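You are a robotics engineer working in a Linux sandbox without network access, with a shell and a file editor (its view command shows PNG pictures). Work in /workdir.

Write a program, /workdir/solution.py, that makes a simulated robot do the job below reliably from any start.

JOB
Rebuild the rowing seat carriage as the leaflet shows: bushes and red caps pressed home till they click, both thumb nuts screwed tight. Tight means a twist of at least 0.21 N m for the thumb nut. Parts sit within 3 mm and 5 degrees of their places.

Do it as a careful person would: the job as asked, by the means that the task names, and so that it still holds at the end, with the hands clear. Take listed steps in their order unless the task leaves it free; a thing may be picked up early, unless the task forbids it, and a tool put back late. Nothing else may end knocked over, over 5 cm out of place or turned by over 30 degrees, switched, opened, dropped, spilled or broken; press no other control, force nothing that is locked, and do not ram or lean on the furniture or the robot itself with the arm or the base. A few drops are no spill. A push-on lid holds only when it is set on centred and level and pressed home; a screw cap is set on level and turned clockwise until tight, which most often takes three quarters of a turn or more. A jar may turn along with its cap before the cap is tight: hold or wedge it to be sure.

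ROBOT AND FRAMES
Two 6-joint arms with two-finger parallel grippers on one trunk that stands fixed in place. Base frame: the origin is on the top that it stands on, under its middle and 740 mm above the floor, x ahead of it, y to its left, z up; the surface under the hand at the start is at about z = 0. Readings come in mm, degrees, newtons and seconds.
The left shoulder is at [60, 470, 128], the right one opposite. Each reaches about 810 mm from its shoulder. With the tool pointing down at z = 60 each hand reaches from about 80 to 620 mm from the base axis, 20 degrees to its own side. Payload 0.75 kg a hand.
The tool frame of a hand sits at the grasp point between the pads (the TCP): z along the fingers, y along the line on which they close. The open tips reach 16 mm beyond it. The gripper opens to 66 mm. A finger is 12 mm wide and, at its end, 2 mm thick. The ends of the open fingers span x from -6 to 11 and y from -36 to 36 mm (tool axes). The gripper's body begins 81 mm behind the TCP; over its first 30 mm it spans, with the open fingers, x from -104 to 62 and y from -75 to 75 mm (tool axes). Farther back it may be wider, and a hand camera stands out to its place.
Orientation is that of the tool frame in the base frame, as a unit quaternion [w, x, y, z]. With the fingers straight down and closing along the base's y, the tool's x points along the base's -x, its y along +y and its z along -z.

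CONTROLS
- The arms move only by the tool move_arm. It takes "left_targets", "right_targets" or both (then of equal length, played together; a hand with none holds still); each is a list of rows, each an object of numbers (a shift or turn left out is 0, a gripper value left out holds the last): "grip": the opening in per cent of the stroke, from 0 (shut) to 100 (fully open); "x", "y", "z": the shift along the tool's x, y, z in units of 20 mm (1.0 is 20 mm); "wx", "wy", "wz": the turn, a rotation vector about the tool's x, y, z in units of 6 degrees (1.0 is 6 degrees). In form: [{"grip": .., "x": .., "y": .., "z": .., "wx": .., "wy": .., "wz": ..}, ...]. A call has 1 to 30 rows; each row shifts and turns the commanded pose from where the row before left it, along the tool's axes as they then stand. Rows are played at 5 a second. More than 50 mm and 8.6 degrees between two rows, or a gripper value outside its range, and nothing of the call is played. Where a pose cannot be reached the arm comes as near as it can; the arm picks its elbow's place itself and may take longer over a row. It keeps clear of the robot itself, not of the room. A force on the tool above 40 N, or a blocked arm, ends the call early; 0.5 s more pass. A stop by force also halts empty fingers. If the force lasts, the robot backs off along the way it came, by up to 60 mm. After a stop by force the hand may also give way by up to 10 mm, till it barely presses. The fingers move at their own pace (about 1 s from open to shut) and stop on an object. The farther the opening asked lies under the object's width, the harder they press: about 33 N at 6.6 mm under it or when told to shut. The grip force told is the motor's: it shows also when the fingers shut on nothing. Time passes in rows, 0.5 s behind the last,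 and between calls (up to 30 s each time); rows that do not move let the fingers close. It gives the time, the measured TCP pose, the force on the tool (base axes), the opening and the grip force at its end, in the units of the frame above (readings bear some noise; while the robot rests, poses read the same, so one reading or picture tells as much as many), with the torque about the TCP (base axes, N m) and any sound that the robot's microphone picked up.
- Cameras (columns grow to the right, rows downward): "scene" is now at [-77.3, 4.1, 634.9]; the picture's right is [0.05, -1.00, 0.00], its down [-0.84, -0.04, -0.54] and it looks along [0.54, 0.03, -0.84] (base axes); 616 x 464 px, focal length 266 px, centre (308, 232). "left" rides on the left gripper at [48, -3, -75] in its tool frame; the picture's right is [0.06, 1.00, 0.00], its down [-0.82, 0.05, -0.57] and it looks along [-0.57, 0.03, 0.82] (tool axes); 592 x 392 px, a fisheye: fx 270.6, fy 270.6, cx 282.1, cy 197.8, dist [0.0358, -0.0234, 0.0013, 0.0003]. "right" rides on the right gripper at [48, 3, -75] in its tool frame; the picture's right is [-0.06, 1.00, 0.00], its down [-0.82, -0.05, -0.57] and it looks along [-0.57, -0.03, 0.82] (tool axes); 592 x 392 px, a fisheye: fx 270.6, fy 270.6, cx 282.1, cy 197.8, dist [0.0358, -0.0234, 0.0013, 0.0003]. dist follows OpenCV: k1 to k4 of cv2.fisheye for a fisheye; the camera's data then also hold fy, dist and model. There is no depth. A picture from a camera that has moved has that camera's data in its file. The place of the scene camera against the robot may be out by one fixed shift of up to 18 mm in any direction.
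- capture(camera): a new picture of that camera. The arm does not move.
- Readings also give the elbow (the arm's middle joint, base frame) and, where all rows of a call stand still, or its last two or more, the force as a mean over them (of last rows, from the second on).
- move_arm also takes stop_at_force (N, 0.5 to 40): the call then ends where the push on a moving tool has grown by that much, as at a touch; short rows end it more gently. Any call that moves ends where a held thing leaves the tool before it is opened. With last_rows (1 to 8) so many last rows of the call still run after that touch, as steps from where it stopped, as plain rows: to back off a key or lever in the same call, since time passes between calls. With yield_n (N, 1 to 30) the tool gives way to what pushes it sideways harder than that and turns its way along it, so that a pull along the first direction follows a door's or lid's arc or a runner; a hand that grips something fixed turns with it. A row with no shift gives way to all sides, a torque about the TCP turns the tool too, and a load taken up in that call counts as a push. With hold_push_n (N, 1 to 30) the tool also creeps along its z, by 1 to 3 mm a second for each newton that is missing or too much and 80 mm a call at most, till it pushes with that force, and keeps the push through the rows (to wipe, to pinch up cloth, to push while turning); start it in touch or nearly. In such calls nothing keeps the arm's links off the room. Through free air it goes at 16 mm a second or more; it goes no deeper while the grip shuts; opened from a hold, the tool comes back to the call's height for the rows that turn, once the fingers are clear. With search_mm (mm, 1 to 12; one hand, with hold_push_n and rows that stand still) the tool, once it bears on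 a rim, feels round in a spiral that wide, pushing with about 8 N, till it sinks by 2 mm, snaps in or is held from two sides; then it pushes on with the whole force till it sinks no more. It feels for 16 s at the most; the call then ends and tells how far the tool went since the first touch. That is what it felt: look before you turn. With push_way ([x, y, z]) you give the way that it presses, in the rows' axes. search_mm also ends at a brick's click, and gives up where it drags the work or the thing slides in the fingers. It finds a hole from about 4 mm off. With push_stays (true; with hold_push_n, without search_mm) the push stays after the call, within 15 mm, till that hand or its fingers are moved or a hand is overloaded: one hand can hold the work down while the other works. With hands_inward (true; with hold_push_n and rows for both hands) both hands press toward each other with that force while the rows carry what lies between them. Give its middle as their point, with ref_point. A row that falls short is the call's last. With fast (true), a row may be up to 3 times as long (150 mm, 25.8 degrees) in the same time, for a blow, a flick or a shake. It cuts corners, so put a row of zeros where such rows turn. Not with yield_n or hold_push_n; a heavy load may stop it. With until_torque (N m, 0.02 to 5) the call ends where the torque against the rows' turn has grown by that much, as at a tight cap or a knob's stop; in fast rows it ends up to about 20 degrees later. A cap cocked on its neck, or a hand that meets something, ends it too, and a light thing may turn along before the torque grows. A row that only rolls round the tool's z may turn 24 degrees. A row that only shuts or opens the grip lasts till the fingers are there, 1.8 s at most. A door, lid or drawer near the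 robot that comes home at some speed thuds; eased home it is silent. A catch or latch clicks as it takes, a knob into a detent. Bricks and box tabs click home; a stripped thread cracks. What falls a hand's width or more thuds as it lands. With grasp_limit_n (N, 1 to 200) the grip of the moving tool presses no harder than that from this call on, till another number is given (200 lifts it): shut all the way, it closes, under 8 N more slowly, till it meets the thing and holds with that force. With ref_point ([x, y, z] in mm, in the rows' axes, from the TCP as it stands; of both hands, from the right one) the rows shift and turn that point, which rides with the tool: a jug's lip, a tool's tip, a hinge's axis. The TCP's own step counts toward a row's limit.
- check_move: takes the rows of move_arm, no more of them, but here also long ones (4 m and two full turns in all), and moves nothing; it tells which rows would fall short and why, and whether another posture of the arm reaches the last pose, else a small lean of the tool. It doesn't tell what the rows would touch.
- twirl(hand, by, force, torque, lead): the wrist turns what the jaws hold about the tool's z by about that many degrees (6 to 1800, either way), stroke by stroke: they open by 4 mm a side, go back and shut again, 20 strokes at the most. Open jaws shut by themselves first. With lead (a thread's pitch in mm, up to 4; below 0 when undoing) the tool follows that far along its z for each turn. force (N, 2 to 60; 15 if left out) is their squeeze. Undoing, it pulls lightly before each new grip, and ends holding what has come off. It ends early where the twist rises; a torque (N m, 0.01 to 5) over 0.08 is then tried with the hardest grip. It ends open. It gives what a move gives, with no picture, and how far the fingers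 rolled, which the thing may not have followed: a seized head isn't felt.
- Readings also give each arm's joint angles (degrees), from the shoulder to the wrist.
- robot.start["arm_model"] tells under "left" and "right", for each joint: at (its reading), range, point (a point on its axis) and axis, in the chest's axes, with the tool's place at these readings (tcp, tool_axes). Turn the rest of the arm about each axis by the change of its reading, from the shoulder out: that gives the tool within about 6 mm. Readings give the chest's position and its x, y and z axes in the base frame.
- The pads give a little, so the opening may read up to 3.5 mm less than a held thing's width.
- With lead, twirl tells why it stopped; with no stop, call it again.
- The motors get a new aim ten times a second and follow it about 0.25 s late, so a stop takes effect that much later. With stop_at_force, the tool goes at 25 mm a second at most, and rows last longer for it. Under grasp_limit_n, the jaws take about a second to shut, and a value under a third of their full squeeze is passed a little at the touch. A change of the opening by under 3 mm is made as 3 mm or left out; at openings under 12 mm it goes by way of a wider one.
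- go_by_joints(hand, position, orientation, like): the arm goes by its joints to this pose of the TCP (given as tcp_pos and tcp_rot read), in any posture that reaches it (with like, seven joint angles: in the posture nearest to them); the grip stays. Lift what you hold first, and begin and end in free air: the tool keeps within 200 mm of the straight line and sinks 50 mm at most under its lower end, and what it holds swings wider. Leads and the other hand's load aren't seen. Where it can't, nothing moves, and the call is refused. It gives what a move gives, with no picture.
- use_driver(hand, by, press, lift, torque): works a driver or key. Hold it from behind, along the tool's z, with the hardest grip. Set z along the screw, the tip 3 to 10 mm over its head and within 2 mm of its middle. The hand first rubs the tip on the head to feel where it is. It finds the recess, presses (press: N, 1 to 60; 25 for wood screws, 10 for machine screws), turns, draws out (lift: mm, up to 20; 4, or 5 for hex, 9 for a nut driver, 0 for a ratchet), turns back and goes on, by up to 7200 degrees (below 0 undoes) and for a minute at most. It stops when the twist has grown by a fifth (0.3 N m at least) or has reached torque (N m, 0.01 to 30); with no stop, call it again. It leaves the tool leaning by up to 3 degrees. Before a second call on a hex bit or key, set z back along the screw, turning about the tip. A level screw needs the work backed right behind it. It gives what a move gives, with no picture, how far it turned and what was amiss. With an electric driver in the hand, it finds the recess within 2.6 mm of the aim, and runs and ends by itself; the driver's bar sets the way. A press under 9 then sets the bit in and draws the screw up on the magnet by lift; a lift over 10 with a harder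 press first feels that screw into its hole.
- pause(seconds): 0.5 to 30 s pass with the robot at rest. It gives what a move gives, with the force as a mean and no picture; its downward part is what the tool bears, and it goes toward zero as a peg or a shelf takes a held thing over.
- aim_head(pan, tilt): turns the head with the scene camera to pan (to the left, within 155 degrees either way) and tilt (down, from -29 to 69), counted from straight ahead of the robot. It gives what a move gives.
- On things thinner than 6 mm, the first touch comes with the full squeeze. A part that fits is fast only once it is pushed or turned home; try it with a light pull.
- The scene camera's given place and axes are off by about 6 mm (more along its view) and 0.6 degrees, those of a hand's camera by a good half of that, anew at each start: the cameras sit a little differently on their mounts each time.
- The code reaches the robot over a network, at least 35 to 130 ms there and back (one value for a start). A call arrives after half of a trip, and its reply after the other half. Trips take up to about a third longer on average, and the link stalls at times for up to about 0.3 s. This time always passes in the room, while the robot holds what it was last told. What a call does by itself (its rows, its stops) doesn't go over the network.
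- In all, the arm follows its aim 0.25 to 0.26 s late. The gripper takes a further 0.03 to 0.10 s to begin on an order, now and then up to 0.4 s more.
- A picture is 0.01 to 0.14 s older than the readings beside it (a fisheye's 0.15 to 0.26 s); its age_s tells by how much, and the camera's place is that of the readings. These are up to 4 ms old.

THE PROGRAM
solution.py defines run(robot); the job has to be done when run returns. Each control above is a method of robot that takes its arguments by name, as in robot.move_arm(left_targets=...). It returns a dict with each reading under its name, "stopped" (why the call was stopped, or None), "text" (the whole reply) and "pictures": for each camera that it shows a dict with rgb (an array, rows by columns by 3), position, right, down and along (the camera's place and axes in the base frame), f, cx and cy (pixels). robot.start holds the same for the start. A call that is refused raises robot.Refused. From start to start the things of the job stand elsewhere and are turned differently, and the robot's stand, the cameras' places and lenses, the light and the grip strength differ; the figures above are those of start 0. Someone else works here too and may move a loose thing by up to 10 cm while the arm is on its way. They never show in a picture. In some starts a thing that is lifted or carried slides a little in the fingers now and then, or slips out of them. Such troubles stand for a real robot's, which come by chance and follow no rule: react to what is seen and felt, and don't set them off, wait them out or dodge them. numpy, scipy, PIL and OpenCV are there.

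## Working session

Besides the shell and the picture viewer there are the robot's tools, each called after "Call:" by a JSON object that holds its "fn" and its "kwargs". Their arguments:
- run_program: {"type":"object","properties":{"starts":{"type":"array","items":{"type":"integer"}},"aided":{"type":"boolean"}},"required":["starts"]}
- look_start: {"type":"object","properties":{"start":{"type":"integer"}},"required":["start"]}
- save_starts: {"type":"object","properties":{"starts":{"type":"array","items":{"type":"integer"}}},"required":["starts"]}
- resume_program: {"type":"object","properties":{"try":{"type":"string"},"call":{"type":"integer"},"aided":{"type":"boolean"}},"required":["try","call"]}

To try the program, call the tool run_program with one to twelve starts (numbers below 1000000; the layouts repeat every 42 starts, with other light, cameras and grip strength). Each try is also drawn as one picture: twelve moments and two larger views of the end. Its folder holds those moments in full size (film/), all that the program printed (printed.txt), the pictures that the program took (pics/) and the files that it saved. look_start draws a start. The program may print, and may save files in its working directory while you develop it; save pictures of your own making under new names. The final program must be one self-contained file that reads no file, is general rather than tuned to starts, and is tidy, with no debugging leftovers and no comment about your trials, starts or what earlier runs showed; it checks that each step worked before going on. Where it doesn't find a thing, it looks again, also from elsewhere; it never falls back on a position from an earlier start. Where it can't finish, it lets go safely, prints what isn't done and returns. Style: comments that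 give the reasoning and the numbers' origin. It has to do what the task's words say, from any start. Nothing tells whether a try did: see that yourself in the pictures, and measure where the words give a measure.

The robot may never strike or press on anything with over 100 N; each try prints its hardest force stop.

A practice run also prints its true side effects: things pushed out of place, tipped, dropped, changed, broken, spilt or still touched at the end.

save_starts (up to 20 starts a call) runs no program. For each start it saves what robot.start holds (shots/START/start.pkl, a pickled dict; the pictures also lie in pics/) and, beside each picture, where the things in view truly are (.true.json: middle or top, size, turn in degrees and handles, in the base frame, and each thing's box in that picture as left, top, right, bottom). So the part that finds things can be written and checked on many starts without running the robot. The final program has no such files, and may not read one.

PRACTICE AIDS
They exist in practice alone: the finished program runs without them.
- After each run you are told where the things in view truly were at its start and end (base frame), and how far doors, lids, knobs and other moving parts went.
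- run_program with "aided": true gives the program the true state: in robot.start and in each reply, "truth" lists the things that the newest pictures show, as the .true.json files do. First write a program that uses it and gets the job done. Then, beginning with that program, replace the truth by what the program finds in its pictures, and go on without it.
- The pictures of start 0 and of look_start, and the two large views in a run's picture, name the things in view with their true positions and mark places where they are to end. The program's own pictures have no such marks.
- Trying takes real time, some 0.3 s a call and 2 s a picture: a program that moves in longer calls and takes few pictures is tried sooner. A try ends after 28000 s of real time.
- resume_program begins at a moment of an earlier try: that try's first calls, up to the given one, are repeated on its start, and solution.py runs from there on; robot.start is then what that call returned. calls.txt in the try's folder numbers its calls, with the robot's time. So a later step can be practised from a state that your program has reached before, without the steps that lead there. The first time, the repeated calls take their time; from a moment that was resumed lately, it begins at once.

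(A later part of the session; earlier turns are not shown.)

```bash
cd /workdir && cat src/70_job.py
```

```text
# ------------------------------------------------------------------ fetching parts

class Bench:
    """Both hands and what they know of the table: finds a part and gets it into the right hand."""

    def __init__(self, robot):
        self.robot, self.belief = robot, Belief()
        self.room = Room(self.belief)
        self.left, self.right = self.hands = [Hand(robot, hand, self.room) for hand in ("left", "right")]

    def scene_pose(self, stated, state):
        return nudge(stated, state[self.belief.at["scene"]])

    def scene(self):
        return View(self.robot.capture(camera="scene")["pictures"]["scene"])

    def survey(self):
        """Find the frame and the parts, and learn the errors of both arms."""
        belief = self.belief
        for hand in self.hands:
            hand.find_fingers(self.robot.start["pictures"][hand.hand])
            hand.jump(hand.home)
        for pan, tilt in ((0, 60), (-15, 52), (15, 66)):
            self.robot.aim_head(pan=pan, tilt=tilt)
            view = self.scene()
            rough = spot_frame(view)
            if rough is not None:
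                break
        else:
            raise Trouble("the frame is not in sight")
        belief.mean[belief.at["frame"]] = rough

        def place_of(state):
            return invert(self.scene_pose(view.pose, state)) @ belief.frame(state)

        start = search_edges(view, DECK_EDGES, place_of, belief.mean, belief.cov, greyness(view), (4, 3, 2))
        fit = fit_edges(view, lambda _: DECK_EDGES, place_of, belief.mean, belief.cov, (3, 2, 1.5), to_wood, start)
        say("scene frame", fit.share, fit.state[:9])  #DEV
        belief.mean, belief.cov = fit.state, fit.cov
        self.study(view)
        for hand in self.hands:
            hand.get_bearings()
            hand.rest()
        self.study(view)

    def study(self, scene):
        """List the parts and map the table anew from a picture of the scene camera."""
        room, view = self.room, scene.without([])
        view.pose = self.scene_pose(scene.pose, self.belief.mean)
        room.clear()
        if not room.lid and not self.holder(PLATE):
            off_tray = (abs(carry(invert(self.belief.frame()), GROUND)[..., :2]) > TRAY_HALF).any(-1)
            place = spot_plate(view, off_tray & (length(GROUND - self.right.chain.shoulder) < 720))
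            room.loose += [] if place is None else [Part(PLATE, place)]
        room.notice(view)
        room.carve(view)
        say("loose", *[f"{p.kind.name} {p.middle[:2].round()} {off_upright(p.axis):.0f} {p.score:.2f};" for p in room.loose if p.score > .5])  #DEV

    def overview(self):
        for hand in self.hands:
            hand.rest()
        self.study(self.scene())

    def holder(self, kind):
        return next((hand for hand in self.hands if hand.load is not None and hand.load.kind is kind), None)

    def use(self, hand):
        """Only one arm is over the table at a time."""
        (self.left if hand is self.right else self.right).rest()
        return hand

    def take_note(self, view):
        self.room.notice(view, 320)
        self.room.carve(view, 330)
        say("   sees", *[f"{p.kind.name} {p.middle} {off_upright(p.axis):.0f} {p.score:.2f};" for p in self.room.loose if p.close or p.kind in self.room.upset])  #DEV

    def look_round(self, point, aside=0.0):
        """Look down on a place with the nearer hand, or with the right one wherever that reaches."""
        hand = self.right if length(point[:2] - self.right.chain.shoulder[:2]) < 600 else self.left
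        self.take_note(self.use(hand).look_down(point * [1, 1, 0], 175, aside))

    def search(self, kind):
        """Ever wider looks for a part that is missing; yields after each."""
        self.overview()
        yield
        self.room.upset.add(kind)
        self.overview()
        yield
        middle = self.belief.frame()[:3, 3]
        spots = [spot for spot in GROUND[15::35, 20::35].reshape(-1, 3) if self.room.on_table(spot)]
        for point, aside in [(middle, 70), (middle, -70), *sorted(zip(spots, repeat(0)), key=lambda item: length(item[0] - middle))]:
            self.look_round(point, aside)
            yield

    def candidate(self, kind):
        """The part of this kind that is easiest to take, the hand for it, and the grasp's yaw and tilt; or None."""
        best = 80, None
        for hand, part in product((self.right, self.left), self.room.loose):
            if part.kind is kind:
                # The left hand has to pass the part on, a poor match may be no part at all,
                # and one that has fallen on the frame is in the way.
                fallen = part.middle[2] > DECK
                extra = 3 * (hand is self.left) + 25 * max(0.6 - part.score, 0) - 6 * part.close - 20 * fallen
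                cost, *grasp = hand.best_grasp(part, best[0] - extra)
                if grasp[0] is not None:
                    best = cost + extra, (part, hand, *grasp)
        if best[1]: say("candidate", kind.name, best[0], best[1][1].hand, best[1][0].middle, best[1][0].axis, best[1][0].score, *best[1][2:])  #DEV
        return best[1]

    def measure(self, view, part):
        """Refine the pose of a part that lies loose. Gives the share of its edges that fit."""
        kind = part.kind
        spread = [4, 4, 2, 6, 6, 10] if part.lies else [4, 4, 2, 0.3, 0.3, 10 if kind.flutes else 0]
        place, share = fit_part(view, view.pose, part, spread)
        if kind in self.room.upset and not kind.reversible:
            other = fit_part(view, view.pose, Part(kind, part.end_for_end()), spread)
            say("   other end", share, other[1])  #DEV
            place, share = other if other[1] > share + 0.04 else (place, share)
        say("   near", share, step_to(place, part.place))  #DEV
        if share > 0.45:
            part.place = place
        return share

    def pick(self, kind):
        """Look at a round part from ever closer and take it."""
        search, doubts = self.search(kind), 0
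        for _ in range(50):
            choice = self.candidate(kind)
            if choice is None:
                if next(search, "over"):
                    break
                continue
            part, hand, yaw, tilt = choice
            self.use(hand)
            if not part.close:
                self.take_note(hand.look_from(hand.above(part, hand.grasp(part, yaw, min(tilt, 24)), 85 - kind.height)))
                # Whatever a look from so near does not confirm is something else.
                self.room.loose = [other for other in self.room.loose if other is not part]
                continue
            axis = part.axis
            share = self.measure(hand.look_from(hand.above(part, hand.grasp(part, yaw, tilt), 22), kind.opening), part)
            if part.axis @ axis < 0.7:
                continue
            # In poor light the edges may never be clear; the part's colour has then placed it well enough.
            if share > 0.45 or (doubts > 1 and part.score > 0.6):
                if part.lies:
                    yaw += wrap(2 * (heading(part.axis) - yaw)) / 2
                hand.take(part, hand.grasp(part, yaw, tilt))
                self.room.loose.remove(part)
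                hand.withdraw(25)
                return
            part.close, doubts = False, doubts + 1
            self.room.upset.add(kind)
            if doubts > 4:
                break
        raise Trouble(f"no {kind.name} is found within reach")

    def pick_plate(self):
        """Find out which side the plate's flange is on and how it leans, and take it by the flange."""
        hand = self.use(self.right)
        for aside in (0, 60, -60, 120):
            part = next((part for part in self.room.loose if part.kind is PLATE), None)
            if part is not None:
                view = hand.look_down(part.middle, 190, aside)
                part.place, share = max((fit_part(view, view.pose, Part(PLATE, part.place @ pose(axes=turn(Z * yaw))),
                                                  [8, 8, 8, 6, 6, 4], reaches=(12, 8, 5, 3, 2)) for yaw in (0, 180)),
                                        key=lambda fit: fit[1])
                say("   plate", share, part.middle, part.axis * 57.3, heading(part.place[:3, 0]))  #DEV
                if share > 0.72:
                    break
            self.overview()
        else:
            raise Trouble("the side plate is not found")
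        part.close = True
        self.take_note(view)
        cost, *grasp = hand.best_grasp(part)
        say("candidate plate", cost, *grasp)  #DEV
        if grasp[0] is None:
            raise Trouble("the side plate is out of reach")
        view = hand.look_from(hand.above(part, hand.grasp(part, *grasp), 25), PLATE.opening)
        place, share = fit_part(view, view.pose, part, [3, 3, 3, 2, 2, 1])
        say("   near", share, step_to(place, part.place))  #DEV
        if share < 0.6:
            raise Trouble("the side plate is no longer where it was")
        part.place = place
        hand.take(part, hand.grasp(part, *grasp))
        self.room.loose.remove(part)
        hand.withdraw(50)

    def hand_over(self, hand):
        """Put the held part down where the right hand can best take it."""
        spots = GROUND[::5, ::5].reshape(-1, 3)
        spots = spots[(length(spots - self.right.chain.shoulder) < 570) & (length(spots - hand.chain.shoulder) < 700)]
        spots = spots[self.room.on_table(spots)]
        # A gripper that is tilted far needs more room.
        askew = abs(hand.skew(hand.load.kind, hand.load.axis)) > 20
        room = self.room.clearance(spots[:, None] + (60 if askew else 15) * spokes(8) + 5 * Z).min(1)
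        way = length(spots - hand.tool()[:3, 3]) + length(spots - self.belief.frame()[:3, 3])
        points, best, wanted = gripper_points(round(hand.width + 11)), (80, None), 1.2
        for index in np.argsort(way + 20 * (40 - room))[:60]:
            tools = {yaw: hand.setting_down(spots[index], yaw) for yaw in range(0, 360, 30)}
            costs = sorted((hand.awkwardness(tool, points) + (40 - room[index]) / 8, yaw) for yaw, tool in tools.items())
            for cost, yaw in costs:
                part = hand.as_left(tools[yaw])
                more, *grasp = self.right.best_grasp(part, best[0] - cost)
                if grasp[0] is not None:
                    best, wanted = (cost + more, (spots[index], yaw)), 7 if part.lies else 1.2
                if not part.lies:
                    break
            if best[0] < wanted:
                break
        if best[1] is None:
            raise Trouble("no free place to put a part down")
        say("hand over", *best)  #DEV
        hand.put_down(*best[1])

    def fetch(self, kind):
        """Get a part of this kind into the right hand, held from straight above."""
        for _ in range(8):
            if not self.holder(kind):
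                self.pick_plate() if kind is PLATE else self.pick(kind)
            hand = self.use(self.holder(kind))
            hand.look()
            if kind is PLATE or (hand is self.right and off_upright(-hand.load.axis) < 8):
                return
            self.hand_over(hand)
        raise Trouble(f"could not get a good hold of a {kind.name}")


# ------------------------------------------------------------------ the job

# seat is the height of a part's underside when it is home; until it is pressed or screwed it stands higher by 'proud'.
Step = namedtuple("Step", "kind pin seat proud")
STEPS = [Step(kind, pin, seat, proud) for kind, pins, seat, proud in (
    (RING, AXLES, DECK, 0), (SEAT_ROLLER, AXLES, 36, 0), (BUSH, AXLES, 74, 10), (GUIDE_ROLLER, THIN_PINS, DECK, 0),
    (SLEEVE, THIN_PINS, 50, 0), (PLATE, [ALL_PINS], 90.5, 0), (NUT, AXLES, 94, 7), (CAP, THIN_PINS, 94.5, 6)) for pin in pins]


class Job(Bench):
    """The leaflet's steps, each done with the right hand, which alone reaches all four pins."""

    PRESS = 38.0        # just under the force at which the robot ends a move
    TWIST = 0.35        # 0.21 N m are asked for; the rest is for the error of a torque reckoned from the motors

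    def on_pin(self, step, height, yaw=0.0):
        return self.belief.frame() @ pose([step.pin.x, step.pin.y, height], turn(Z * yaw))

    def holding_at(self, step, height, yaw):
        """The tool pose in which the held part is on its pin at this height."""
        return self.on_pin(step, height, yaw) @ invert(self.right.load.place)

    def tips_at(self, step, height, yaw):
        """The tool pose in which the fingertips straddle a pin at this height."""
        return self.on_pin(step, height, yaw) @ pose([PAD_X, 0, TIP], leaning(0))

    def best_yaw(self, step, tool_at, opening, tried=()):
        """The turn about a pin at which the gripper has room and its camera sees the frame; tool_at(yaw) is the lowest pose."""
        inward = heading(self.belief.frame()[:3, 3] - self.on_pin(step, 0)[:3, 3])

        def cost(yaw):
            tool = tool_at(yaw)
            facing = heading(-tool[:3, 0])
            again = sum(abs(wrap(facing - other)) < 40 for other in tried)
            return (self.right.awkwardness(tool, gripper_points(round(opening)), step.pin, (0, 25, step.pin.top - step.seat + 20))
                    + abs(wrap(facing - inward)) / 150 + 2 * again)

        return min(range(0, 360, 15), key=cost)

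    def aim(self, step):
        """Bring the held part to just above its pin. Gives its turn about the pin."""
        hand, top = self.right, step.pin.top
        if step.kind is PLATE:
            # The plate hides what is under it, so the look is taken with it held off to one side.
            yaw, aside = 0, -80 * self.belief.frame()[:3, 0]
        else:
            yaw = self.best_yaw(step, lambda yaw: self.holding_at(step, step.seat, yaw), hand.width + 11, self.tried)
            aside = 0
        hand.travel(hand.nearest(shifted(self.holding_at(step, top + 22, yaw), aside)))
        self.tried.append(heading(-hand.tool()[:3, 0]))
        self.belief.loosen("frame", [0.5, 0.5, 0.3])
        if not hand.see_frame(hand.look()):
            raise Trouble("the frame is not seen where it was")
        if step.kind is PLATE:
            hand.settle(self.holding_at(step, top + 18, yaw), 3)
            hand.look()
        hand.settle(self.holding_at(step, top + 5, yaw))
        return yaw

    def feel_for_pin(self, push):
        self.right.play([{}] * 3, hold_push_n=push, search_mm=4)
        say("   search", self.right.reading["stopped"], *[l for l in self.right.reading["text"].splitlines() if "first touch" in l or "heard" in l], invert(self.belief.frame())[:3] @ self.right.carried.place[:, 3])  #DEV
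        self.right.check_load()

    def lower(self, step, yaw):
        """Lower the held part over its pin as far as it slides."""
        hand = self.right
        for _ in range(3):
            hand.reach(self.holding_at(step, step.seat + step.proud - 2, yaw), 5, force=14)
            if hand.carried.place[2, 3] < step.pin.smooth:
                return
            self.feel_for_pin(8)
        raise Trouble(f"the {step.kind.name} does not go over its pin")

    def push_on(self, step, yaw):
        """Push the held cap on. The arm gives by up to 25 mm under the full force, so the aim lies that much deeper."""
        hand = self.right
        hand.reach(self.holding_at(step, step.seat - 25, yaw), 27, self.PRESS)
        if not hand.clicked and hand.carried.place[2, 3] > step.seat + step.proud + 2:
            self.feel_for_pin(15)

    def screw(self, step):
        """Screw down the nut that is between the fingers. True once it resists with the twist that is asked for."""
        hand = self.right
        for _ in range(5):
            # The thread is M8, with a pitch of 1.25 mm, and takes some five turns.
            hand.note(self.robot.twirl(hand=hand.hand, by=720, force=15, torque=self.TWIST, lead=1.25))
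            hand.lose_command()
            say("   twirl", *[l for l in hand.reading["text"].splitlines() if not l.startswith(("left", "right", "chest", "head ", "time"))], hand.width, invert(self.belief.frame())[:3] @ hand.tool()[:, 3])  #DEV
            if hand.reading["stopped"]:
                return "torque" in hand.reading["stopped"]
            # The soft arm sinks a little with each stroke, and must not come to rub on the plate.
            facing = heading(-hand.tool()[:3, 0])
            hand.settle(pose(self.on_pin(step, step.seat + 16 + TIP)[:3, 3], leaning(facing)), 1.5)
        return False

    def put_on(self, step, yaw):
        """Bring the held part down on its pin and let it go. Gives it as it was left, and whether it is fast."""
        hand, kind = self.right, step.kind
        hand.clicked = False
        if kind is NUT:
            hand.reach(self.holding_at(step, step.seat, yaw), step.proud + 1)
            tight = self.screw(step)
        elif kind is CAP:
            self.push_on(step, yaw)
        else:
            self.lower(step, yaw)
        self.mounted = Part(kind, pose([step.pin.x, step.pin.y, step.seat]))
        self.room.fitted.append(self.mounted)
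        self.fast = tight if kind is NUT else hand.clicked or not step.proud
        hand.load = None
        hand.grip(max(hand.width, kind.opening - 1))
        hand.withdraw(step.pin.top + (22 if kind is not PLATE else 60) + max(step.seat + kind.height - step.pin.top, 0) - carry(hand.tool(), TIP * Z)[2])

    def press(self, step):
        """Press a bush or a cap home with the fingertips. True if it clicked."""
        hand, top = self.right, step.seat + step.kind.height
        # On a bush the tips stand on the flange, either side of the axle's end.
        opening = 17 if step.kind is BUSH else 6
        yaw = self.best_yaw(step, lambda yaw: self.tips_at(step, top, yaw), opening, ())
        hand.travel(hand.nearest(self.tips_at(step, top + step.proud + 22, yaw)), opening)
        hand.settle(self.tips_at(step, top + step.proud + 6, yaw))
        hand.clicked = False
        hand.reach(self.tips_at(step, top - 25, yaw), 26, self.PRESS)
        hand.withdraw(top + step.proud + 25 - carry(hand.tool(), TIP * Z)[2])
        return hand.clicked

    def inspect(self, step):
        """The part that is seen on a pin, or None. Looks from a second and third side if need be."""
        hand, kind, tried = self.right, step.kind, []
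        spread = [1.5, 1.5, 4, 2, 2, 1] if kind is PLATE else [1, 1, 4, 0.3, 0.3, 10 if kind.flutes else 0]
        for look in range(3):
            if look or length(hand.tool()[:2, 3] - self.on_pin(step, 0)[:2, 3]) > 70:
                yaw = self.best_yaw(step, lambda yaw: self.tips_at(step, 125, yaw), STROKE, tried)
                view = hand.look_from(self.tips_at(step, 200 if kind is PLATE else 145, yaw))
            else:
                hand.grip(STROKE) if hand.width < kind.opening - 3 else None
                view = hand.look()
            tried.append(heading(-hand.tool()[:3, 0]))
            place, share = max((fit_part(view, view.pose, Part(kind, self.on_pin(step, height)), spread)
                                for height in {step.seat, step.seat + (step.proud or 10)}), key=lambda fit: fit[1])
            say("   check", share, step_to(place, self.on_pin(step, step.seat)))  #DEV
            if share > 0.5:
                return Part(kind, place)
        return None

    def secure(self, step):
        """See that the part on a pin is down on its seat and, where it has to be, pressed or screwed fast."""
        hand, kind = self.right, step.kind
        for attempt in range(4):
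            if not self.fast and kind is BUSH and not attempt:
                self.fast = self.press(step)
            part = self.inspect(step)
            if part is None and not self.fast:
                self.room.fitted.remove(self.mounted)
                self.mounted = None
                self.room.upset.add(kind)
                raise Trouble(f"the {kind.name} is not on its pin")
            # The eye judges the height to about 2 mm.
            down = part is None or carry(part.place, kind.hull)[:, 2].max() < step.seat + kind.height + 4
            if down and self.fast:
                return
            if kind in (BUSH, CAP):
                self.fast = self.press(step) or (down and attempt > 0)
            else:
                self.regrip(step, part)
        raise Trouble(f"the {kind.name} does not go home")

    def regrip(self, step, part):
        """Take a part again that has stuck on its pin or is not yet tight, and go on with it."""
        hand = self.right
        yaw = (hand.best_grasp(part)[1] if step.kind is PLATE else
               self.best_yaw(step, lambda yaw: hand.grasp(part, yaw, 0), step.kind.opening))
        tool = hand.grasp(part, yaw, 0)
        hand.travel(hand.nearest(hand.above(part, tool, max(25, step.pin.top + 20 - part.middle[2]))), step.kind.opening)
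        hand.take(part, tool)
        self.room.fitted.remove(self.mounted)
        self.mounted = None
        self.put_on(step, heading((invert(self.belief.frame()) @ part.place)[:3, 0]) * (step.kind is not PLATE))

    def recover(self, step):
        """Get the hands clear after a mishap, and find out where things now are."""
        fell = None
        for hand in self.hands:
            if hand.load is not None and not hand.holds(hand.load.kind):
                fell, hand.load = hand.carried, None
                self.room.upset.add(fell.kind)
            for _ in range(4):
                if hand.gap(hand.angles, hand.shape(hand.width)) < hand.MARGIN:
                    hand.withdraw(30)
        if fell and self.mounted is None and length(fell.middle[:2] - self.on_pin(step, 0)[:2, 3]) < 80:
            self.use(self.right)
            if self.inspect(step):
                self.mounted, self.fast = Part(step.kind, pose([step.pin.x, step.pin.y, step.seat])), not step.proud
                self.room.fitted.append(self.mounted)
        if self.mounted is not None:
            return
        if self.right.load is not None:
            self.right.get_bearings()
            return
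        self.overview()
        if fell:
            self.look_round(fell.middle)

    def do(self, step):
        self.mounted, self.fast, self.tried = None, False, []
        trouble = None
        for _ in range(8):
            try:
                if trouble:
                    self.recover(step)
                if self.mounted is None:
                    self.fetch(step.kind)
                    self.put_on(step, self.aim(step))
                self.secure(step)
                return
            except (Trouble, self.robot.Refused) as error:
                trouble = error
                say("TROUBLE", error)  #DEV
        raise Trouble(trouble)

    def finish(self):
        """Put down what is still held, and take both hands away."""
        for hand in self.hands:
            if hand.load is not None:
                self.hand_over(self.use(hand))
        for hand in self.hands:
            hand.rest()


def run(robot):
    robot = logged(robot)  #DEV
    job, done = Job(robot), 0
    try:
        job.survey()
        for step in STEPS:
            say("STEP", done, step.kind.name); checkpoint(job, done)  #DEV
            job.do(step)
            done += 1
            if step.kind is PLATE:
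                # What lay under the plate is now in sight.
                job.overview()
    except (Trouble, robot.Refused) as trouble:
        print(f"Stopped: {trouble}. Not done: {', '.join(step.kind.name for step in STEPS[done:])}.")
    job.finish()
```

```bash
cd /workdir && cat src/40_things.py src/45_parts.py src/47_plate.py
```

```text
# ------------------------------------------------------------------ shapes
# Each has a hull of points, and tells the signed distance of points given in its own axes.

class Box:
    def __init__(self, low, high):
        self.low, self.high = np.array(low, float), np.array(high, float)
        self.hull = np.array(list(product(*zip(self.low, self.high))))

    def distance(self, points):
        beyond = np.maximum(self.low - points, points - self.high)
        return length(np.maximum(beyond, 0)) + np.minimum(beyond.max(-1), 0)


class Post:
    def __init__(self, radius, height):
        self.radius, self.height = radius, height
        self.hull = np.vstack([radius * spokes(10) + z * Z for z in (0, height)])

    def distance(self, points):
        beyond = np.stack([length(points[..., :2]) - self.radius, abs(points[..., 2] - self.height / 2) - self.height / 2], -1)
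        return length(np.maximum(beyond, 0)) + np.minimum(beyond.max(-1), 0)


# ------------------------------------------------------------------ the frame
# Sizes were measured in close pictures. The frame's axes: origin on the table under
# its middle, x toward the side of the thick axles, y along its length.

DECK = 28.0                                     # top of the frame's plate
DECK_HALF = np.array([59.6, 95.6])              # where grey meets the tray's wood
TRAY_HALF = np.array([73.0, 109.0])
# Below the height "smooth" nothing on a pin can catch a part.
Pin = namedtuple("Pin", "x y radius top smooth")
AXLES = [Pin(13.5, side * 70.0, 6.0, 101.5, 87.0) for side in (1, -1)]
THIN_PINS = [Pin(-36.5, side * 36.0, 4.0, 104.5, 99.0) for side in (1, -1)]
ALL_PINS = Pin(0.0, 0.0, 0.0, 104.5, 96.0)      # the side plate goes over all four at once


def rectangle(half, height):
    corners = np.array([[1, 1], [-1, 1], [-1, -1], [1, -1], [1, 1]]) * half
    return joined([straight([*a, height], [*b, height], [*unit(a + b), 0]) for a, b in zip(corners, corners[1:])])


DECK_EDGES = rectangle(DECK_HALF, DECK)

# The part of the table that the arms can reach, as a grid of 4 mm cells.
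CELL = 4.0
CORNER = np.array([-120.0, -640.0])
GROUND = np.stack(np.meshgrid(*map(np.arange, CORNER, [760, 640], [CELL] * 2), [0.0], indexing="ij"), -1)[:, :, 0]
IN_REACH = np.hypot(GROUND[..., 0] - 60, abs(GROUND[..., 1]) - 470) < 730


def greyness(view):
    return ramp(-view.tones[..., :2].sum(-1), 0.12, 0.3)


def brownness(view):
    return ramp(view.tones[..., 0], 0.04, 0.14) * ramp(view.tones[..., 1], -0.1, 0)


def best_rectangle(layers, yaws):
    """Place and yaw of the best match of (map, half size, rim only, weight) layers on the grid."""
    offsets = np.stack(np.mgrid[-35:36, -35:36], -1) * CELL
    best = -np.inf, None, None
    for yaw in yaws:
        local, score = abs(offsets @ turn(Z * yaw)[:2, :2]), 0
        for image, half, rim, weight in layers:
            inside = (half - local).min(-1)
            kernel = ((inside > 0) & (inside < (rim or np.inf))).astype(np.float32)
            score = score + weight * cv2.filter2D(image, -1, kernel / kernel.sum(), borderType=cv2.BORDER_CONSTANT)
        cell = np.unravel_index(score.argmax(), score.shape)
        if score[cell] > best[0]:
            best = score[cell], GROUND[cell][:2], yaw
    return best


def spot_frame(view):
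    """Rough place and yaw of the frame: a grey plate in a brown rim. None if there is none."""
    pixels = view.project(GROUND + Z * DECK)
    grey, brown = sample(greyness(view), pixels), sample(brownness(view), pixels)
    score, place, yaw = best_rectangle([(grey, DECK_HALF, 0, 1), (brown - grey, TRAY_HALF, 13, 1)], range(-90, 90, 6))
    return np.r_[place, yaw] if score > 1.0 else None


# ------------------------------------------------------------------ the round parts

class Kind(Post):
    """A kind of round part. Its axes: origin in the middle of its underside, z up its bore.

    profile lists (radius, height) from within the bore, over the underside, up the outside and in over the top.
    holds tells how high the fingertips take it when it stands upright and, unless both ends are alike,
    upside down. side is how far its axis is off upright when it lies, flutes the depth of a knob's eight hollows.
    """

    def __init__(self, name, tint, holds, profile, side=90.0, flutes=0.0):
        self.name, self.tint, self.holds, self.side, self.flutes = name, tint, holds, side, flutes
        self.profile = np.array(profile, float)
        super().__init__(*self.profile.max(0))
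        self.outside = self.profile[self.profile[:, 1].argmin() + 1:self.profile[:, 1].argmax() + 1]
        self.reversible = len(holds) == 1
        self.widths = 2 * (self.outside[:, 0].min() + 0.8), 2 * self.radius
        self.opening = 2 * self.radius + 12     # of the fingers that are to take it
        self.mesh = self.fluted(self.profile[:, :1], spokes(48))[..., None] * spokes(48) + self.profile[:, None, 1:] * Z
        self.round_way = np.roll(self.mesh, -1, 1) - self.mesh
        self.rims = self.mesh + self.round_way / 2
        self.normals = unit(np.cross(self.round_way[1:] + self.round_way[:-1], np.diff(self.rims, axis=0)))

    def fluted(self, radius, points):
        """A radius of the profile, less the knob's hollow in the direction of these points."""
        wave = np.sin(4 * np.arctan2(points[..., 1], points[..., 0]))
        return radius - self.flutes * wave ** 2 * (radius > 10)

    def rise(self, axis):
        """How high its middle is above the surface on which it rests with this axis."""
        return (self.profile[:, 0] * length(axis[:2]) - (self.profile[:, 1] - self.height / 2) * axis[2]).max()

    def contains(self, points):
        """Whether points lie well within the part's material."""
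        radius = self.fluted(np.interp(points[..., 2], self.outside[:, 1], self.outside[:, 0], 0, 0), points)
        off_axis, off_middle = length(points[..., :2]), abs(points[..., 2] - self.height / 2)
        return (off_axis < radius - 0.2) & (off_axis > self.profile[-1, 0] + 0.3) & (off_middle < self.height / 2 - 0.9)

    def edges(self, place):
        """The outline and the dark mouth of the bore, for a camera in which the part has this pose."""
        eye = invert(place)[:3, 3]
        facing = ((eye - self.rims[:-1]) * self.normals).sum(-1) > 0
        folds = facing[:-1] != facing[1:]
        folds[0] = facing[1]
        if self.profile[-1, 0] > 0:
            folds[-1] = facing[-2]
        found = [Edges(self.rims[1:-1][folds], unit(self.round_way[1:-1][folds]),
                       (self.normals[:-1] + self.normals[1:])[folds])]
        for i, j in np.argwhere((facing != np.roll(facing, 1, 1)) & (np.diff(self.profile[:, 1]) > 3)[:, None]):
            found.append(straight(self.mesh[i, j], self.mesh[i + 1, j],
                                  self.normals[i, j] + self.normals[i, j - 1], 2.5, 1))
        edges = joined(found)
        toward = edges.points[:, None] + np.geomspace(1, 60, 24)[:, None] * unit(eye - edges.points)[:, None]
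        return Edges(*(part[~self.contains(toward).any(1)] for part in edges))


def bored(low_bore, outside, high_bore=0.0):
    """A profile from its outside and its bores; their mouths have a chamfer of 0.8 mm."""
    top = outside[-1][1]
    mouth = [(high_bore + 0.8, top), (high_bore, top - 0.8), (high_bore, top - 2)] if high_bore else [(0, top)]
    return [(low_bore, 2), (low_bore, 0.8), (low_bore + 0.8, 0), *outside, *mouth]


def tube(outer, bore, height):
    return bored(bore, [(outer - 0.8, 0), (outer, 0.8), (outer, height - 0.8), (outer - 0.8, height)], bore)


RING = Kind("spacer ring", "black", [1.5], tube(11, 6.5, 8))
SEAT_ROLLER = Kind("seat roller", "white", [28, 28],
                   bored(6.5, [(24.2, 0), (24.8, 0.8), (23, 6), (23, 44), (24.8, 49), (24.2, 49.7)], 9.9))
BUSH = Kind("bronze bush", "bronze", [9, 8.5],
            bored(6.5, [(8.2, 0), (9, 0.8), (9, 12), (13.3, 12.01), (14, 12.7), (14, 15.3), (13.3, 16)], 6.5), side=67)
GUIDE_ROLLER = Kind("guide roller", "blue", [7], tube(15.5, 4.5, 22))
SLEEVE = Kind("spacer sleeve", "black", [22], tube(8, 4.5, 40))
NUT = Kind("thumb nut", "black", [13, 1.5], bored(3.4, [(8, 0), (8, 8.5), (15.15, 13.4), (15.15, 23.9), (14, 25)]), flutes=1.43)
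CAP = Kind("push cap", "red", [4, 4], bored(4, [(9, 0), (9, 13.5), (6.5, 16)]))
KINDS = [RING, SEAT_ROLLER, BUSH, GUIDE_ROLLER, SLEEVE, NUT, CAP]


def likeness(view, tint):
    """From 0 to 1, how much each pixel has a part's colour."""
    red, yellow, light = cv2.split(view.tones)
    warm = red + yellow
    if tint == "grey":
        return greyness(view) * ramp(light, -1.3, -0.9)
    if tint == "blue":
        return ramp(-warm, 0.55, 0.95)
    if tint == "red":
        return ramp(red, 0.2, 0.45) * ramp(red - yellow, 0.2, 0.45)
    if tint == "bronze":
        return ramp(yellow + 0.3 * np.clip(-light, 0, 1), 0.2, 0.45) * ramp(yellow - red, -0.15, 0)
    if tint == "white":
        return ramp(0.2 * light - warm, 0.1, 0.25) * ramp(light, -0.55, -0.2) * ramp(-warm, 1.0, 0.8)
    return ramp(-light - 0.6 * np.clip(warm, -0.5, 0.5), 0.35, 0.75) * ramp(abs(warm + 0.15), 0.75, 0.55)


def match(view, like, kind, middles, axis=Z):
    """How well a part would fit the picture at each of these places: its colour within, and not without."""
    sight = middles - view.pose[:3, 3]
    # The margin is a pixel, or the change in size that 8 mm of error in range would make.
    margin = np.maximum(1.1 * length(sight) / view.focal[0], 1 + 8 * kind.radius / length(sight) / 2)[:, None, None]
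    across = unit(np.cross(sight, axis + 1e-3 * X))
    ways = (spokes(14)[:, :1] * across[:, None] + spokes(14)[:, 1:2] * np.cross(across, unit(sight))[:, None])
    along = ways @ axis
    radial = ways - along[..., None] * axis
    profile = kind.outside - [0, kind.height / 2]
    extreme = profile[(length(radial)[..., None] * profile[:, 0] + along[..., None] * profile[:, 1]).argmax(-1)]
    rim = extreme[..., :1] * unit(radial) + extreme[..., 1:] * axis
    rim, ways = (np.hstack([a, (a + np.roll(a, 1, 1)) / 2]) for a in (rim, ways))
    inner, outer, around = (view.project(middles[:, None] + rim + k * margin * ways) for k in (-1, 1, 3))
    seen = sample(view.usable, inner) * sample(view.usable, outer)
    contrast = ((sample(like, inner) - sample(like, outer)) * seen).sum(1) / np.maximum(seen.sum(1), 20)
    # Parts rest on the table or the frame; their drawings in the leaflet and the things in the rack do not.
    return contrast * np.maximum(ramp(sample(view.table, around).mean(1), 0, 0.4), middles[:, 2] > DECK)


def spot(view, kind, ground, attitudes, least=0.35):
    """Parts of this kind that rest on the ground points with one of these sets of axes, as (score, pose)."""
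    like = likeness(view, kind.tint)
    rough = cv2.dilate(like * view.usable, np.ones((5, 5)))
    rises = [kind.rise(axes[:, 2]) * Z for axes in attitudes]
    probes = view.project(ground[:, None] + 0.8 * kind.height * Z + 0.7 * kind.radius * spokes(4))
    likely = sample(rough, probes).mean(1) > 0.5
    if len(attitudes) > 1:
        likely |= sample(rough, view.project(ground + rises[-1])) > 0.5
    # The leaflet, the floor and the robot are large patches of white or black; no part lies in the midst of one.
    wide = view.project(ground[:, None] + rises[0] + (kind.radius + kind.height / 2 + 8) * spokes(8))
    ground = ground[likely & (sample(like, wide).mean(1) < 0.6)]
    if not len(ground):
        return []
    scores = np.hstack([[match(view, like, kind, chunk + rise, axes[:, 2]) for axes, rise in zip(attitudes, rises)]
                        for chunk in np.array_split(ground, len(ground) // 2000 + 1)])
    fine = np.stack(np.meshgrid(*[np.arange(-3, 3.1, 0.75)] * 2, [0]), -1).reshape(-1, 3)
    found = []
    while scores.max() > 0.5 * least and len(found) < 8:
        near = length(ground - ground[scores.max(0).argmax()]) < 1.2 * kind.radius + 8
        options = []
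        for row in {0, *np.argsort(-scores[:, near].max(1))[:4]}:
            axes, middles = attitudes[row], ground[near][scores[row, near].argmax()] + rises[row] + fine
            refined = match(view, like, kind, middles, axes[:, 2])
            options.append((refined.max(), pose(middles[refined.argmax()] - axes[:, 2] * kind.height / 2, axes)))
        found.append(max(options, key=lambda option: option[0]))
        scores[:, near] = -1
    return [(score, place) for score, place in found if score > least]


def fit_part(view, eye, part, spread, pivot=None, reaches=(7, 5, 3, 2)):
    """Refine a part's pose for a camera at the pose eye. Gives the pose and the share of its edges that fit.

    The pose is uncertain by this spread of steps, which turn about the pivot or else the part's middle.
    """
    kind, centre = part.kind, pose(part.middle if pivot is None else pivot)
    held = invert(centre) @ part.place
    mean, cov = np.zeros(6), np.diag(np.square(spread, dtype=float))
    # A knob's flutes repeat every 45 degrees, so it is tried at three turns.
    turns = [np.r_[0, 0, 0, yaw * part.axis] for yaw in ((0, -15, 15) if kind.flutes else (0,))]

    def place_of(step):
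        return invert(eye) @ nudge(centre, step) @ held

    def best_from(start):
        return max((fit_edges(view, kind.edges, place_of, mean, cov, (*reaches[2:], 1.5), state=start + step)
                    for step in turns), key=merit)

    def merit(fit):
        return fit.share - 0.01 * np.square(fit.state / (np.array(spread) + 0.1)).sum()

    fit = best_from(mean)
    if fit.share < 0.8:
        start = search_edges(view, kind.edges(place_of(mean)), place_of, mean, cov, likeness(view, kind.tint), reaches)
        fit = max(fit, best_from(start), key=merit)
    keep("part", view, eye=eye, kind=kind.name, place=part.place, spread=spread, pivot=pivot, result=eye @ place_of(fit.state), share=fit.share)  #DEV
    return eye @ place_of(fit.state), fit.share * min(fit.count / 20, 1)


# ------------------------------------------------------------------ the side plate

class Plate:
    """The side plate. Its axes: origin in the middle of its underside, x toward the flange, y along its length."""

    name, tint, flutes = "side plate", "grey", 0
    half = np.array([59.0, 95.0])
    thickness, height, hole = 3.0, 22.0, 4.4
    widths, opening = (thickness, thickness), 17.0

    def __init__(self):
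        self.boxes = [Box([*-self.half, 0], [*self.half, self.thickness]),
                      Box([self.half[0] - self.thickness, -self.half[1], 0], [*self.half, self.height])]
        sheet = np.array(list(product(np.linspace(-1, 1, 7), np.linspace(-1, 1, 11), [0]))) * [*self.half, 0]
        self.hull = np.vstack([sheet, sheet[-11:] + self.height * Z])

    def distance(self, points):
        return np.minimum(*(box.distance(points) for box in self.boxes))

    def edges(self, place):
        """The outline and the holes, for a camera in which the plate has this pose."""
        eye, ring = invert(place)[:3, 3], spokes(14)
        found = [Edges([pin.x, pin.y, self.thickness] + self.hole * ring, np.cross(Z, ring), -ring)
                 for pin in AXLES + THIN_PINS]
        for box in self.boxes:
            for start, end in combinations(box.hull, 2):
                # Of the two faces that meet in an edge of the outline, one is seen and one is not.
                faces = np.where(start == box.high, 1, -1) * (start == end)
                if abs(faces).sum() == 2 and ((eye - start) * faces > 0).sum() == 1 and length(end - start) > 5:
                    found.append(straight(start, end, faces, 6, 3.5))
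        edges = joined(found)
        hidden = np.zeros(len(edges.points), bool)
        for box in self.boxes:
            entry, leave = np.sort([(end - edges.points) / (eye - edges.points + 1e-9) for end in (box.low, box.high)], 0)
            hidden |= np.maximum(entry.max(1), 0.002) < leave.min(1)
        return Edges(*(part[~hidden] for part in edges))


PLATE = Plate()
# Seen only from afar, the plate may have its flange on either side and lean on something.
ROUGH_PLATE = Box([*-PLATE.half - 8, -10], [*PLATE.half + 8, 45])


def spot_plate(view, where):
    """Rough place and yaw of a grey sheet with wood all round it, within the cells 'where'. None if there is none."""
    pixels = view.project(GROUND + 12 * Z)
    grey = sample(likeness(view, PLATE.tint) * view.usable, pixels) * where
    wood = sample(np.maximum(view.table, brownness(view)) * view.usable, pixels)
    score, place, yaw = best_rectangle([(grey - wood, PLATE.half, 0, 1), (wood - grey, PLATE.half + 18, 16, 1)],
                                       range(-90, 90, 6))
    return pose([*place, 9], turn(Z * yaw)) if score > 0.6 else None
```

```bash
cd /workdir && cat src/50_room.py; cat dev/devhead.py build.py dev/ed.py; ls dev runs | head -150
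```

```text
# ------------------------------------------------------------------ what stands where

class Part:
    """A part, its pose, how well it matched, and whether a hand's camera has just seen it."""

    def __init__(self, kind, place, score=1.0, close=False):
        self.kind, self.place, self.score, self.close = kind, place, score, close

    @property
    def middle(self):
        return carry(self.place, Z * self.kind.height / 2)

    @property
    def axis(self):
        return self.place[:3, 2]

    @property
    def lies(self):
        return abs(self.axis[2]) < 0.8

    @property
    def shape(self):
        return ROUGH_PLATE if self.kind is PLATE and not self.close else self.kind

    def end_for_end(self):
        """The pose of a round part that rests in the same place with its ends swapped."""
        axes = turn(180 * (Z if self.lies else self.place[:3, 0])) @ self.place[:3, :3]
        return pose(self.middle - axes[:, 2] * self.kind.height / 2, axes)


class Room:
    """The loose parts, the work so far, and a map of how high anything else on the table may be."""

    LEVEL = 5.0
    CEILING = 300.0

    def __init__(self, belief):
        self.belief = belief
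        self.fitted = []        # Parts, in the frame's axes
        self.upset = set()      # the kinds of which a part may have fallen over
        self.clear()

    def clear(self):
        self.loose = []         # Parts, in the base's axes
        self.heights = np.full(GROUND.shape[:2], self.CEILING)
        self.field = None

    @property
    def lid(self):
        """The side plate once it is fitted, else None."""
        return next((part for part in self.fitted if part.kind is PLATE), None)

    def on_frame(self, skip=None):
        """Pose and shape of the pins and the parts that show on them, but for one pin with its stack."""
        floor = self.lid.place[2, 3] if self.lid else DECK
        things = [(pose([pin.x, pin.y, floor]), Post(pin.radius, pin.top - floor)) for pin in AXLES + THIN_PINS]
        things += [(part.place, part.kind) for part in self.fitted if part is not self.lid and part.place[2, 3] >= floor]
        return [(self.belief.frame() @ place, shape) for place, shape in things
                if not isinstance(skip, Pin) or length(place[:2, 3] - skip[:2]) > 1]

    def things(self, skip=None):
        """Pose and shape of all that has a model, but for one loose part or one pin. Doubtful parts are left to the map."""
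        frame = self.belief.frame()
        things = [(frame, Box([*-TRAY_HALF, 0], [*TRAY_HALF, DECK])), *self.on_frame(skip)]
        if self.lid:
            things += [(frame, Box([*-PLATE.half, 0], [*PLATE.half, self.lid.place[2, 3]])), (frame @ self.lid.place, PLATE)]
        return things + [(part.place, part.shape) for part in self.loose if part is not skip and part.score > 0.68]

    @staticmethod
    def silhouettes(view, things):
        """For each of these things, pixels whose hull it fills."""
        hulls = [carry(place, shape.hull) for place, shape in things]
        return [view.project((points[:, None] + points) / 2).reshape(-1, 2) for points in hulls
                if (carry(invert(view.pose), points)[:, 2] > 0).all()]

    def carve(self, view, reach=np.inf, doubt=3):
        """Lower the map wherever this view sees the table through the air above a cell.

        doubt is how far, in pixels, the view's aim may be off.
        """
        table = (cv2.GaussianBlur(view.table, (0, 0), 0.8) > 0.4).astype(np.uint8)
        if self.field is None:
            self.clear_beyond_table(view, table)
        # What has a model of its own is not mapped.
        for pixels in self.silhouettes(view, self.things()):
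            hull = cv2.convexHull(pixels.astype(np.int32))
            cv2.fillConvexPoly(table, hull, 1)
            cv2.polylines(table, [hull], True, 1, 2 * doubt + 4)
        table = cv2.morphologyEx(table, cv2.MORPH_CLOSE, np.ones((3, 3)))
        table = cv2.erode(table * view.usable, cv2.getStructuringElement(cv2.MORPH_ELLIPSE, (2 * doubt + 1,) * 2))
        cells = np.nonzero((self.heights > 0) & (length(GROUND - view.pose[:3, 3]) < reach))
        points, heights = GROUND[cells], self.heights[cells]
        for level in np.arange(0, min(self.CEILING, view.pose[2, 3] - 20), self.LEVEL):
            open_cells = np.flatnonzero(heights > level)
            if len(open_cells):
                heights[open_cells[sample(table, view.project(points[open_cells] + Z * level)) > 0.5]] = level
        self.heights[cells] = heights
        if self.field is None:
            self.lean_leaflet()
        layers = [np.full(self.heights.shape, 99, np.float32)]
        for level in np.arange(0, self.CEILING + 1, self.LEVEL):
            free = (self.heights <= level).astype(np.uint8)
            outside, inside = (np.minimum(cv2.distanceTransform(mask, cv2.DIST_L2, 3), 25) for mask in (free, 1 - free))
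            aside = CELL * (outside - inside)
            layers.append(np.minimum(np.clip(aside, -20, 99), np.maximum(layers[-1], -self.LEVEL) + self.LEVEL))
        self.field = np.array(layers[1:])

    def clear_beyond_table(self, view, table):
        """The floor and the wall are no obstacles, though they do not look like the table."""
        top = cv2.morphologyEx((sample(table, view.project(GROUND)) > 0).astype(np.uint8), cv2.MORPH_OPEN, np.ones((7, 7)))
        cv2.fillConvexPoly(top, cv2.convexHull(cv2.findNonZero(top)), 1)
        self.top = cv2.erode(top, np.ones((11, 11)), borderValue=1) > 0
        self.heights[~self.top] = 0

    def lean_leaflet(self):
        """The leaflet behind the frame leans back by 30 degrees, which no view from the front can show."""
        offset = GROUND - self.belief.frame()[:3, 3]
        tall = (self.heights > 100) & (offset[..., 0] > TRAY_HALF[0]) & (abs(offset[..., 1]) < 300)
        self.heights[tall] = np.minimum(self.heights, 5 + 2 * CELL * np.cumsum(tall, 0))[tall]

    def clearance(self, points, skip=None):
        """Distance of each point from everything but the table, up to 40 mm."""
        cells = np.clip(((points[..., :2] - CORNER) / CELL).round().astype(int), 0, np.array(GROUND.shape[:2]) - 1)
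        levels = np.clip(points[..., 2] // self.LEVEL, 0, len(self.field) - 1).astype(int)
        above = np.maximum(points[..., 2] - self.CEILING, 0)
        least = np.minimum(self.field[levels, cells[..., 0], cells[..., 1]] + above, 40)
        low, high = points.reshape(-1, 3).min(0) - 40, points.reshape(-1, 3).max(0) + 40
        for place, shape in self.things(skip):
            hull = carry(place, shape.hull)
            if (hull.max(0) > low).all() and (hull.min(0) < high).all():
                least = np.minimum(least, shape.distance(carry(invert(place), points)))
        return least

    def on_table(self, points):
        """Whether points of the grid lie well within the table's edge."""
        return (self.top & IN_REACH)[tuple(((points[..., :2] - CORNER) // CELL).astype(int).T)]

    def spare(self, kind):
        return (1 if kind is PLATE else 2) - sum(part.kind is kind for part in self.fitted)

    def notice(self, view, reach=np.inf):
        """Bring the list of loose round parts up to date with what this view shows."""
        eye = view.pose[:3, 3]
        ground = GROUND[(length(GROUND - eye) < reach) & IN_REACH]
        on_tray = (abs(carry(invert(self.belief.frame()), ground)[:, :2]) < TRAY_HALF - 4).all(1)
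        ground[on_tray, 2] = self.lid.place[2, 3] + PLATE.thickness if self.lid else DECK
        view = view.without(self.silhouettes(view, self.on_frame()))
        found = []
        for kind in filter(self.spare, KINDS):
            attitudes, where = [np.eye(3)], ~on_tray
            if kind in self.upset:
                # The outline tells a part's ends apart only where they differ in width.
                attitudes += [turn(Y * 180)] * (kind.side < 90)
                attitudes += [turn(Z * yaw) @ turn(Y * kind.side) for yaw in range(0, 360 if kind.side < 90 else 180, 15)]
                where = slice(None)
            found += [Part(kind, place, score, length(place[:3, 3] - eye) < 230)
                      for score, place in spot(view, kind, ground[where], attitudes)]
        # Of two matches in one place, or on one spot of the picture, the better one holds.
        seen, rest = [], view.without([])
        for part in sorted(found, key=lambda part: -part.score):
            apart = all(length(part.middle[:2] - other.middle[:2]) > part.kind.radius + other.kind.radius for other in seen)
            if apart and sample(rest.usable - view.usable, view.project([part.middle]))[0] > -0.5:
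                seen.append(part)
                rest.cover(view.project(carry(part.place, part.kind.hull)), 1)

        def still_possible(part):
            if any(length(part.middle[:2] - other.middle[:2]) < (30 if part.kind is other.kind else 18) for other in seen):
                return False
            around = part.middle + (part.kind.radius + 12) * spokes(8)
            return length(part.middle - eye) > reach - 30 or sample(view.usable, view.project(around)).min() < 0.5

        known = [part for part in self.loose if part.kind is PLATE or still_possible(part)]
        for part in known:
            part.close &= part.kind is PLATE
        self.loose = seen + known
import sys,pickle,traceback; sys.path.insert(0,'/workdir/dev')
from log import Log
np.set_printoptions(precision=1,suppress=True,linewidth=220)
_notes=open('notes.txt','w'); _log=[None]
def say(*a):
    L=_log[0]
    print(f"[{L.n} p{L.pics} t{L.t:.0f}]",*[f"{x:.2f}" if isinstance(x,(float,np.floating)) else x for x in a],file=_notes,flush=True)
def logged(robot):
    _log[0]=Log(robot); return _log[0]
_kept=open('kept.pkl','wb')
def keep(tag,view,**k):
    pickle.dump(dict(tag=tag,n=view.n,pose=view.pose,usable=np.packbits(view.usable>0),**k),_kept); _kept.flush()
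_init=View.__init__
def _new(s,p): _init(s,p); s.n=_log[0].n
View.__init__=_new
def _plain(job):
    def parts(ps): return [(p.kind.name,p.place,p.score,p.close) for p in ps]
    r=job.room
    return dict(mean=job.belief.mean,cov=job.belief.cov,fitted=parts(r.fitted),loose=parts(r.loose),upset=[k.name for k in r.upset],heights=r.heights.astype(np.float16),top=r.top,
      hands=[dict({k:getattr(h,k) for k in('angles','command','sure','way','lag','lag_cov','bias')},reading={k:v for k,v in h.reading.items() if k not in('pictures','truth')}) for h in job.hands])
_cp=open('states.pkl','wb')
def checkpoint(job,done):
    pickle.dump((done,_log[0].n,_plain(job)),_cp); _cp.flush()
_run=run
def run(robot):
    try: _run(robot)
    except Exception: say(traceback.format_exc()); print('CRASH')
import glob,sys
body=''.join(open(f).read() for f in sorted(glob.glob('/workdir/src/*.py')))
clean=''.join(l for l in body.splitlines(True) if '#DEV' not in l)
open('/workdir/dev/S.py','w').write(body+'\ndef say(*a,**k): print(*a)\ndef keep(*a,**k): pass\ndef checkpoint(*a): pass\ndef logged(r): return r\n')
if len(sys.argv)>1:
    open('/workdir/solution.py','w').write(clean if sys.argv[1]=='final' else body+'\n\n'+open('/workdir/dev/devhead.py').read()+(open(sys.argv[1]).read() if sys.argv[1]!='dev' else ''))
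def sub(f,a,b):
    f='/workdir/src/'+f if '/' not in f else f
    s=open(f).read(); assert s.count(a)==1,(f,a,s.count(a)); open(f,'w').write(s.replace(a,b))
def between(f,a,b,new):
    f='/workdir/src/'+f if '/' not in f else f
    s=open(f).read(); i=s.index(a); j=s.index(b,i) if b else len(s); open(f,'w').write(s[:i]+new+s[j:])
dev:
S.py
__pycache__
devhead.py
ed.py
fits.py
head0.py
kin.py
log.py
mont.py
pics.py
replay.py
shape.py
t1.py
t10.py
t11.py
t12.py
t13.py
t14.py
t15.py
t16.py
t17.py
t18.py
t19.py
t2.py
t20.py
t21.py
t22.py
t23.py
t24.py
t25.py
t26.py
t27.py
t28.py
t29.py
t3.py
t30.py
t31.py
t32.py
t33.py
t34.py
t35.py
t36.py
t37.py
t38.py
t39.py
t4.py
t40.py
t41.py
t42.py
t43.py
t44.py
t5.py
t6.py
t7.py
t8.py
t9.py
truth.py
vis0.py
x1.py
x2.py
x3.py

runs:
002_start1
005_start0
006_start0
007_start0
008_start0
008_start2
008_start3
008_start6
009_start0
010_start0
010_start2
010_start3
010_start6
011_start0
011_start1
012_start0
013_start0
013_start2
014_start0
014_start2
015_start0
015_start3
015_start7
016_start0
016_start1
016_start2
016_start3
016_start4
016_start5
016_start6
016_start7
016_start8
016_start9
```

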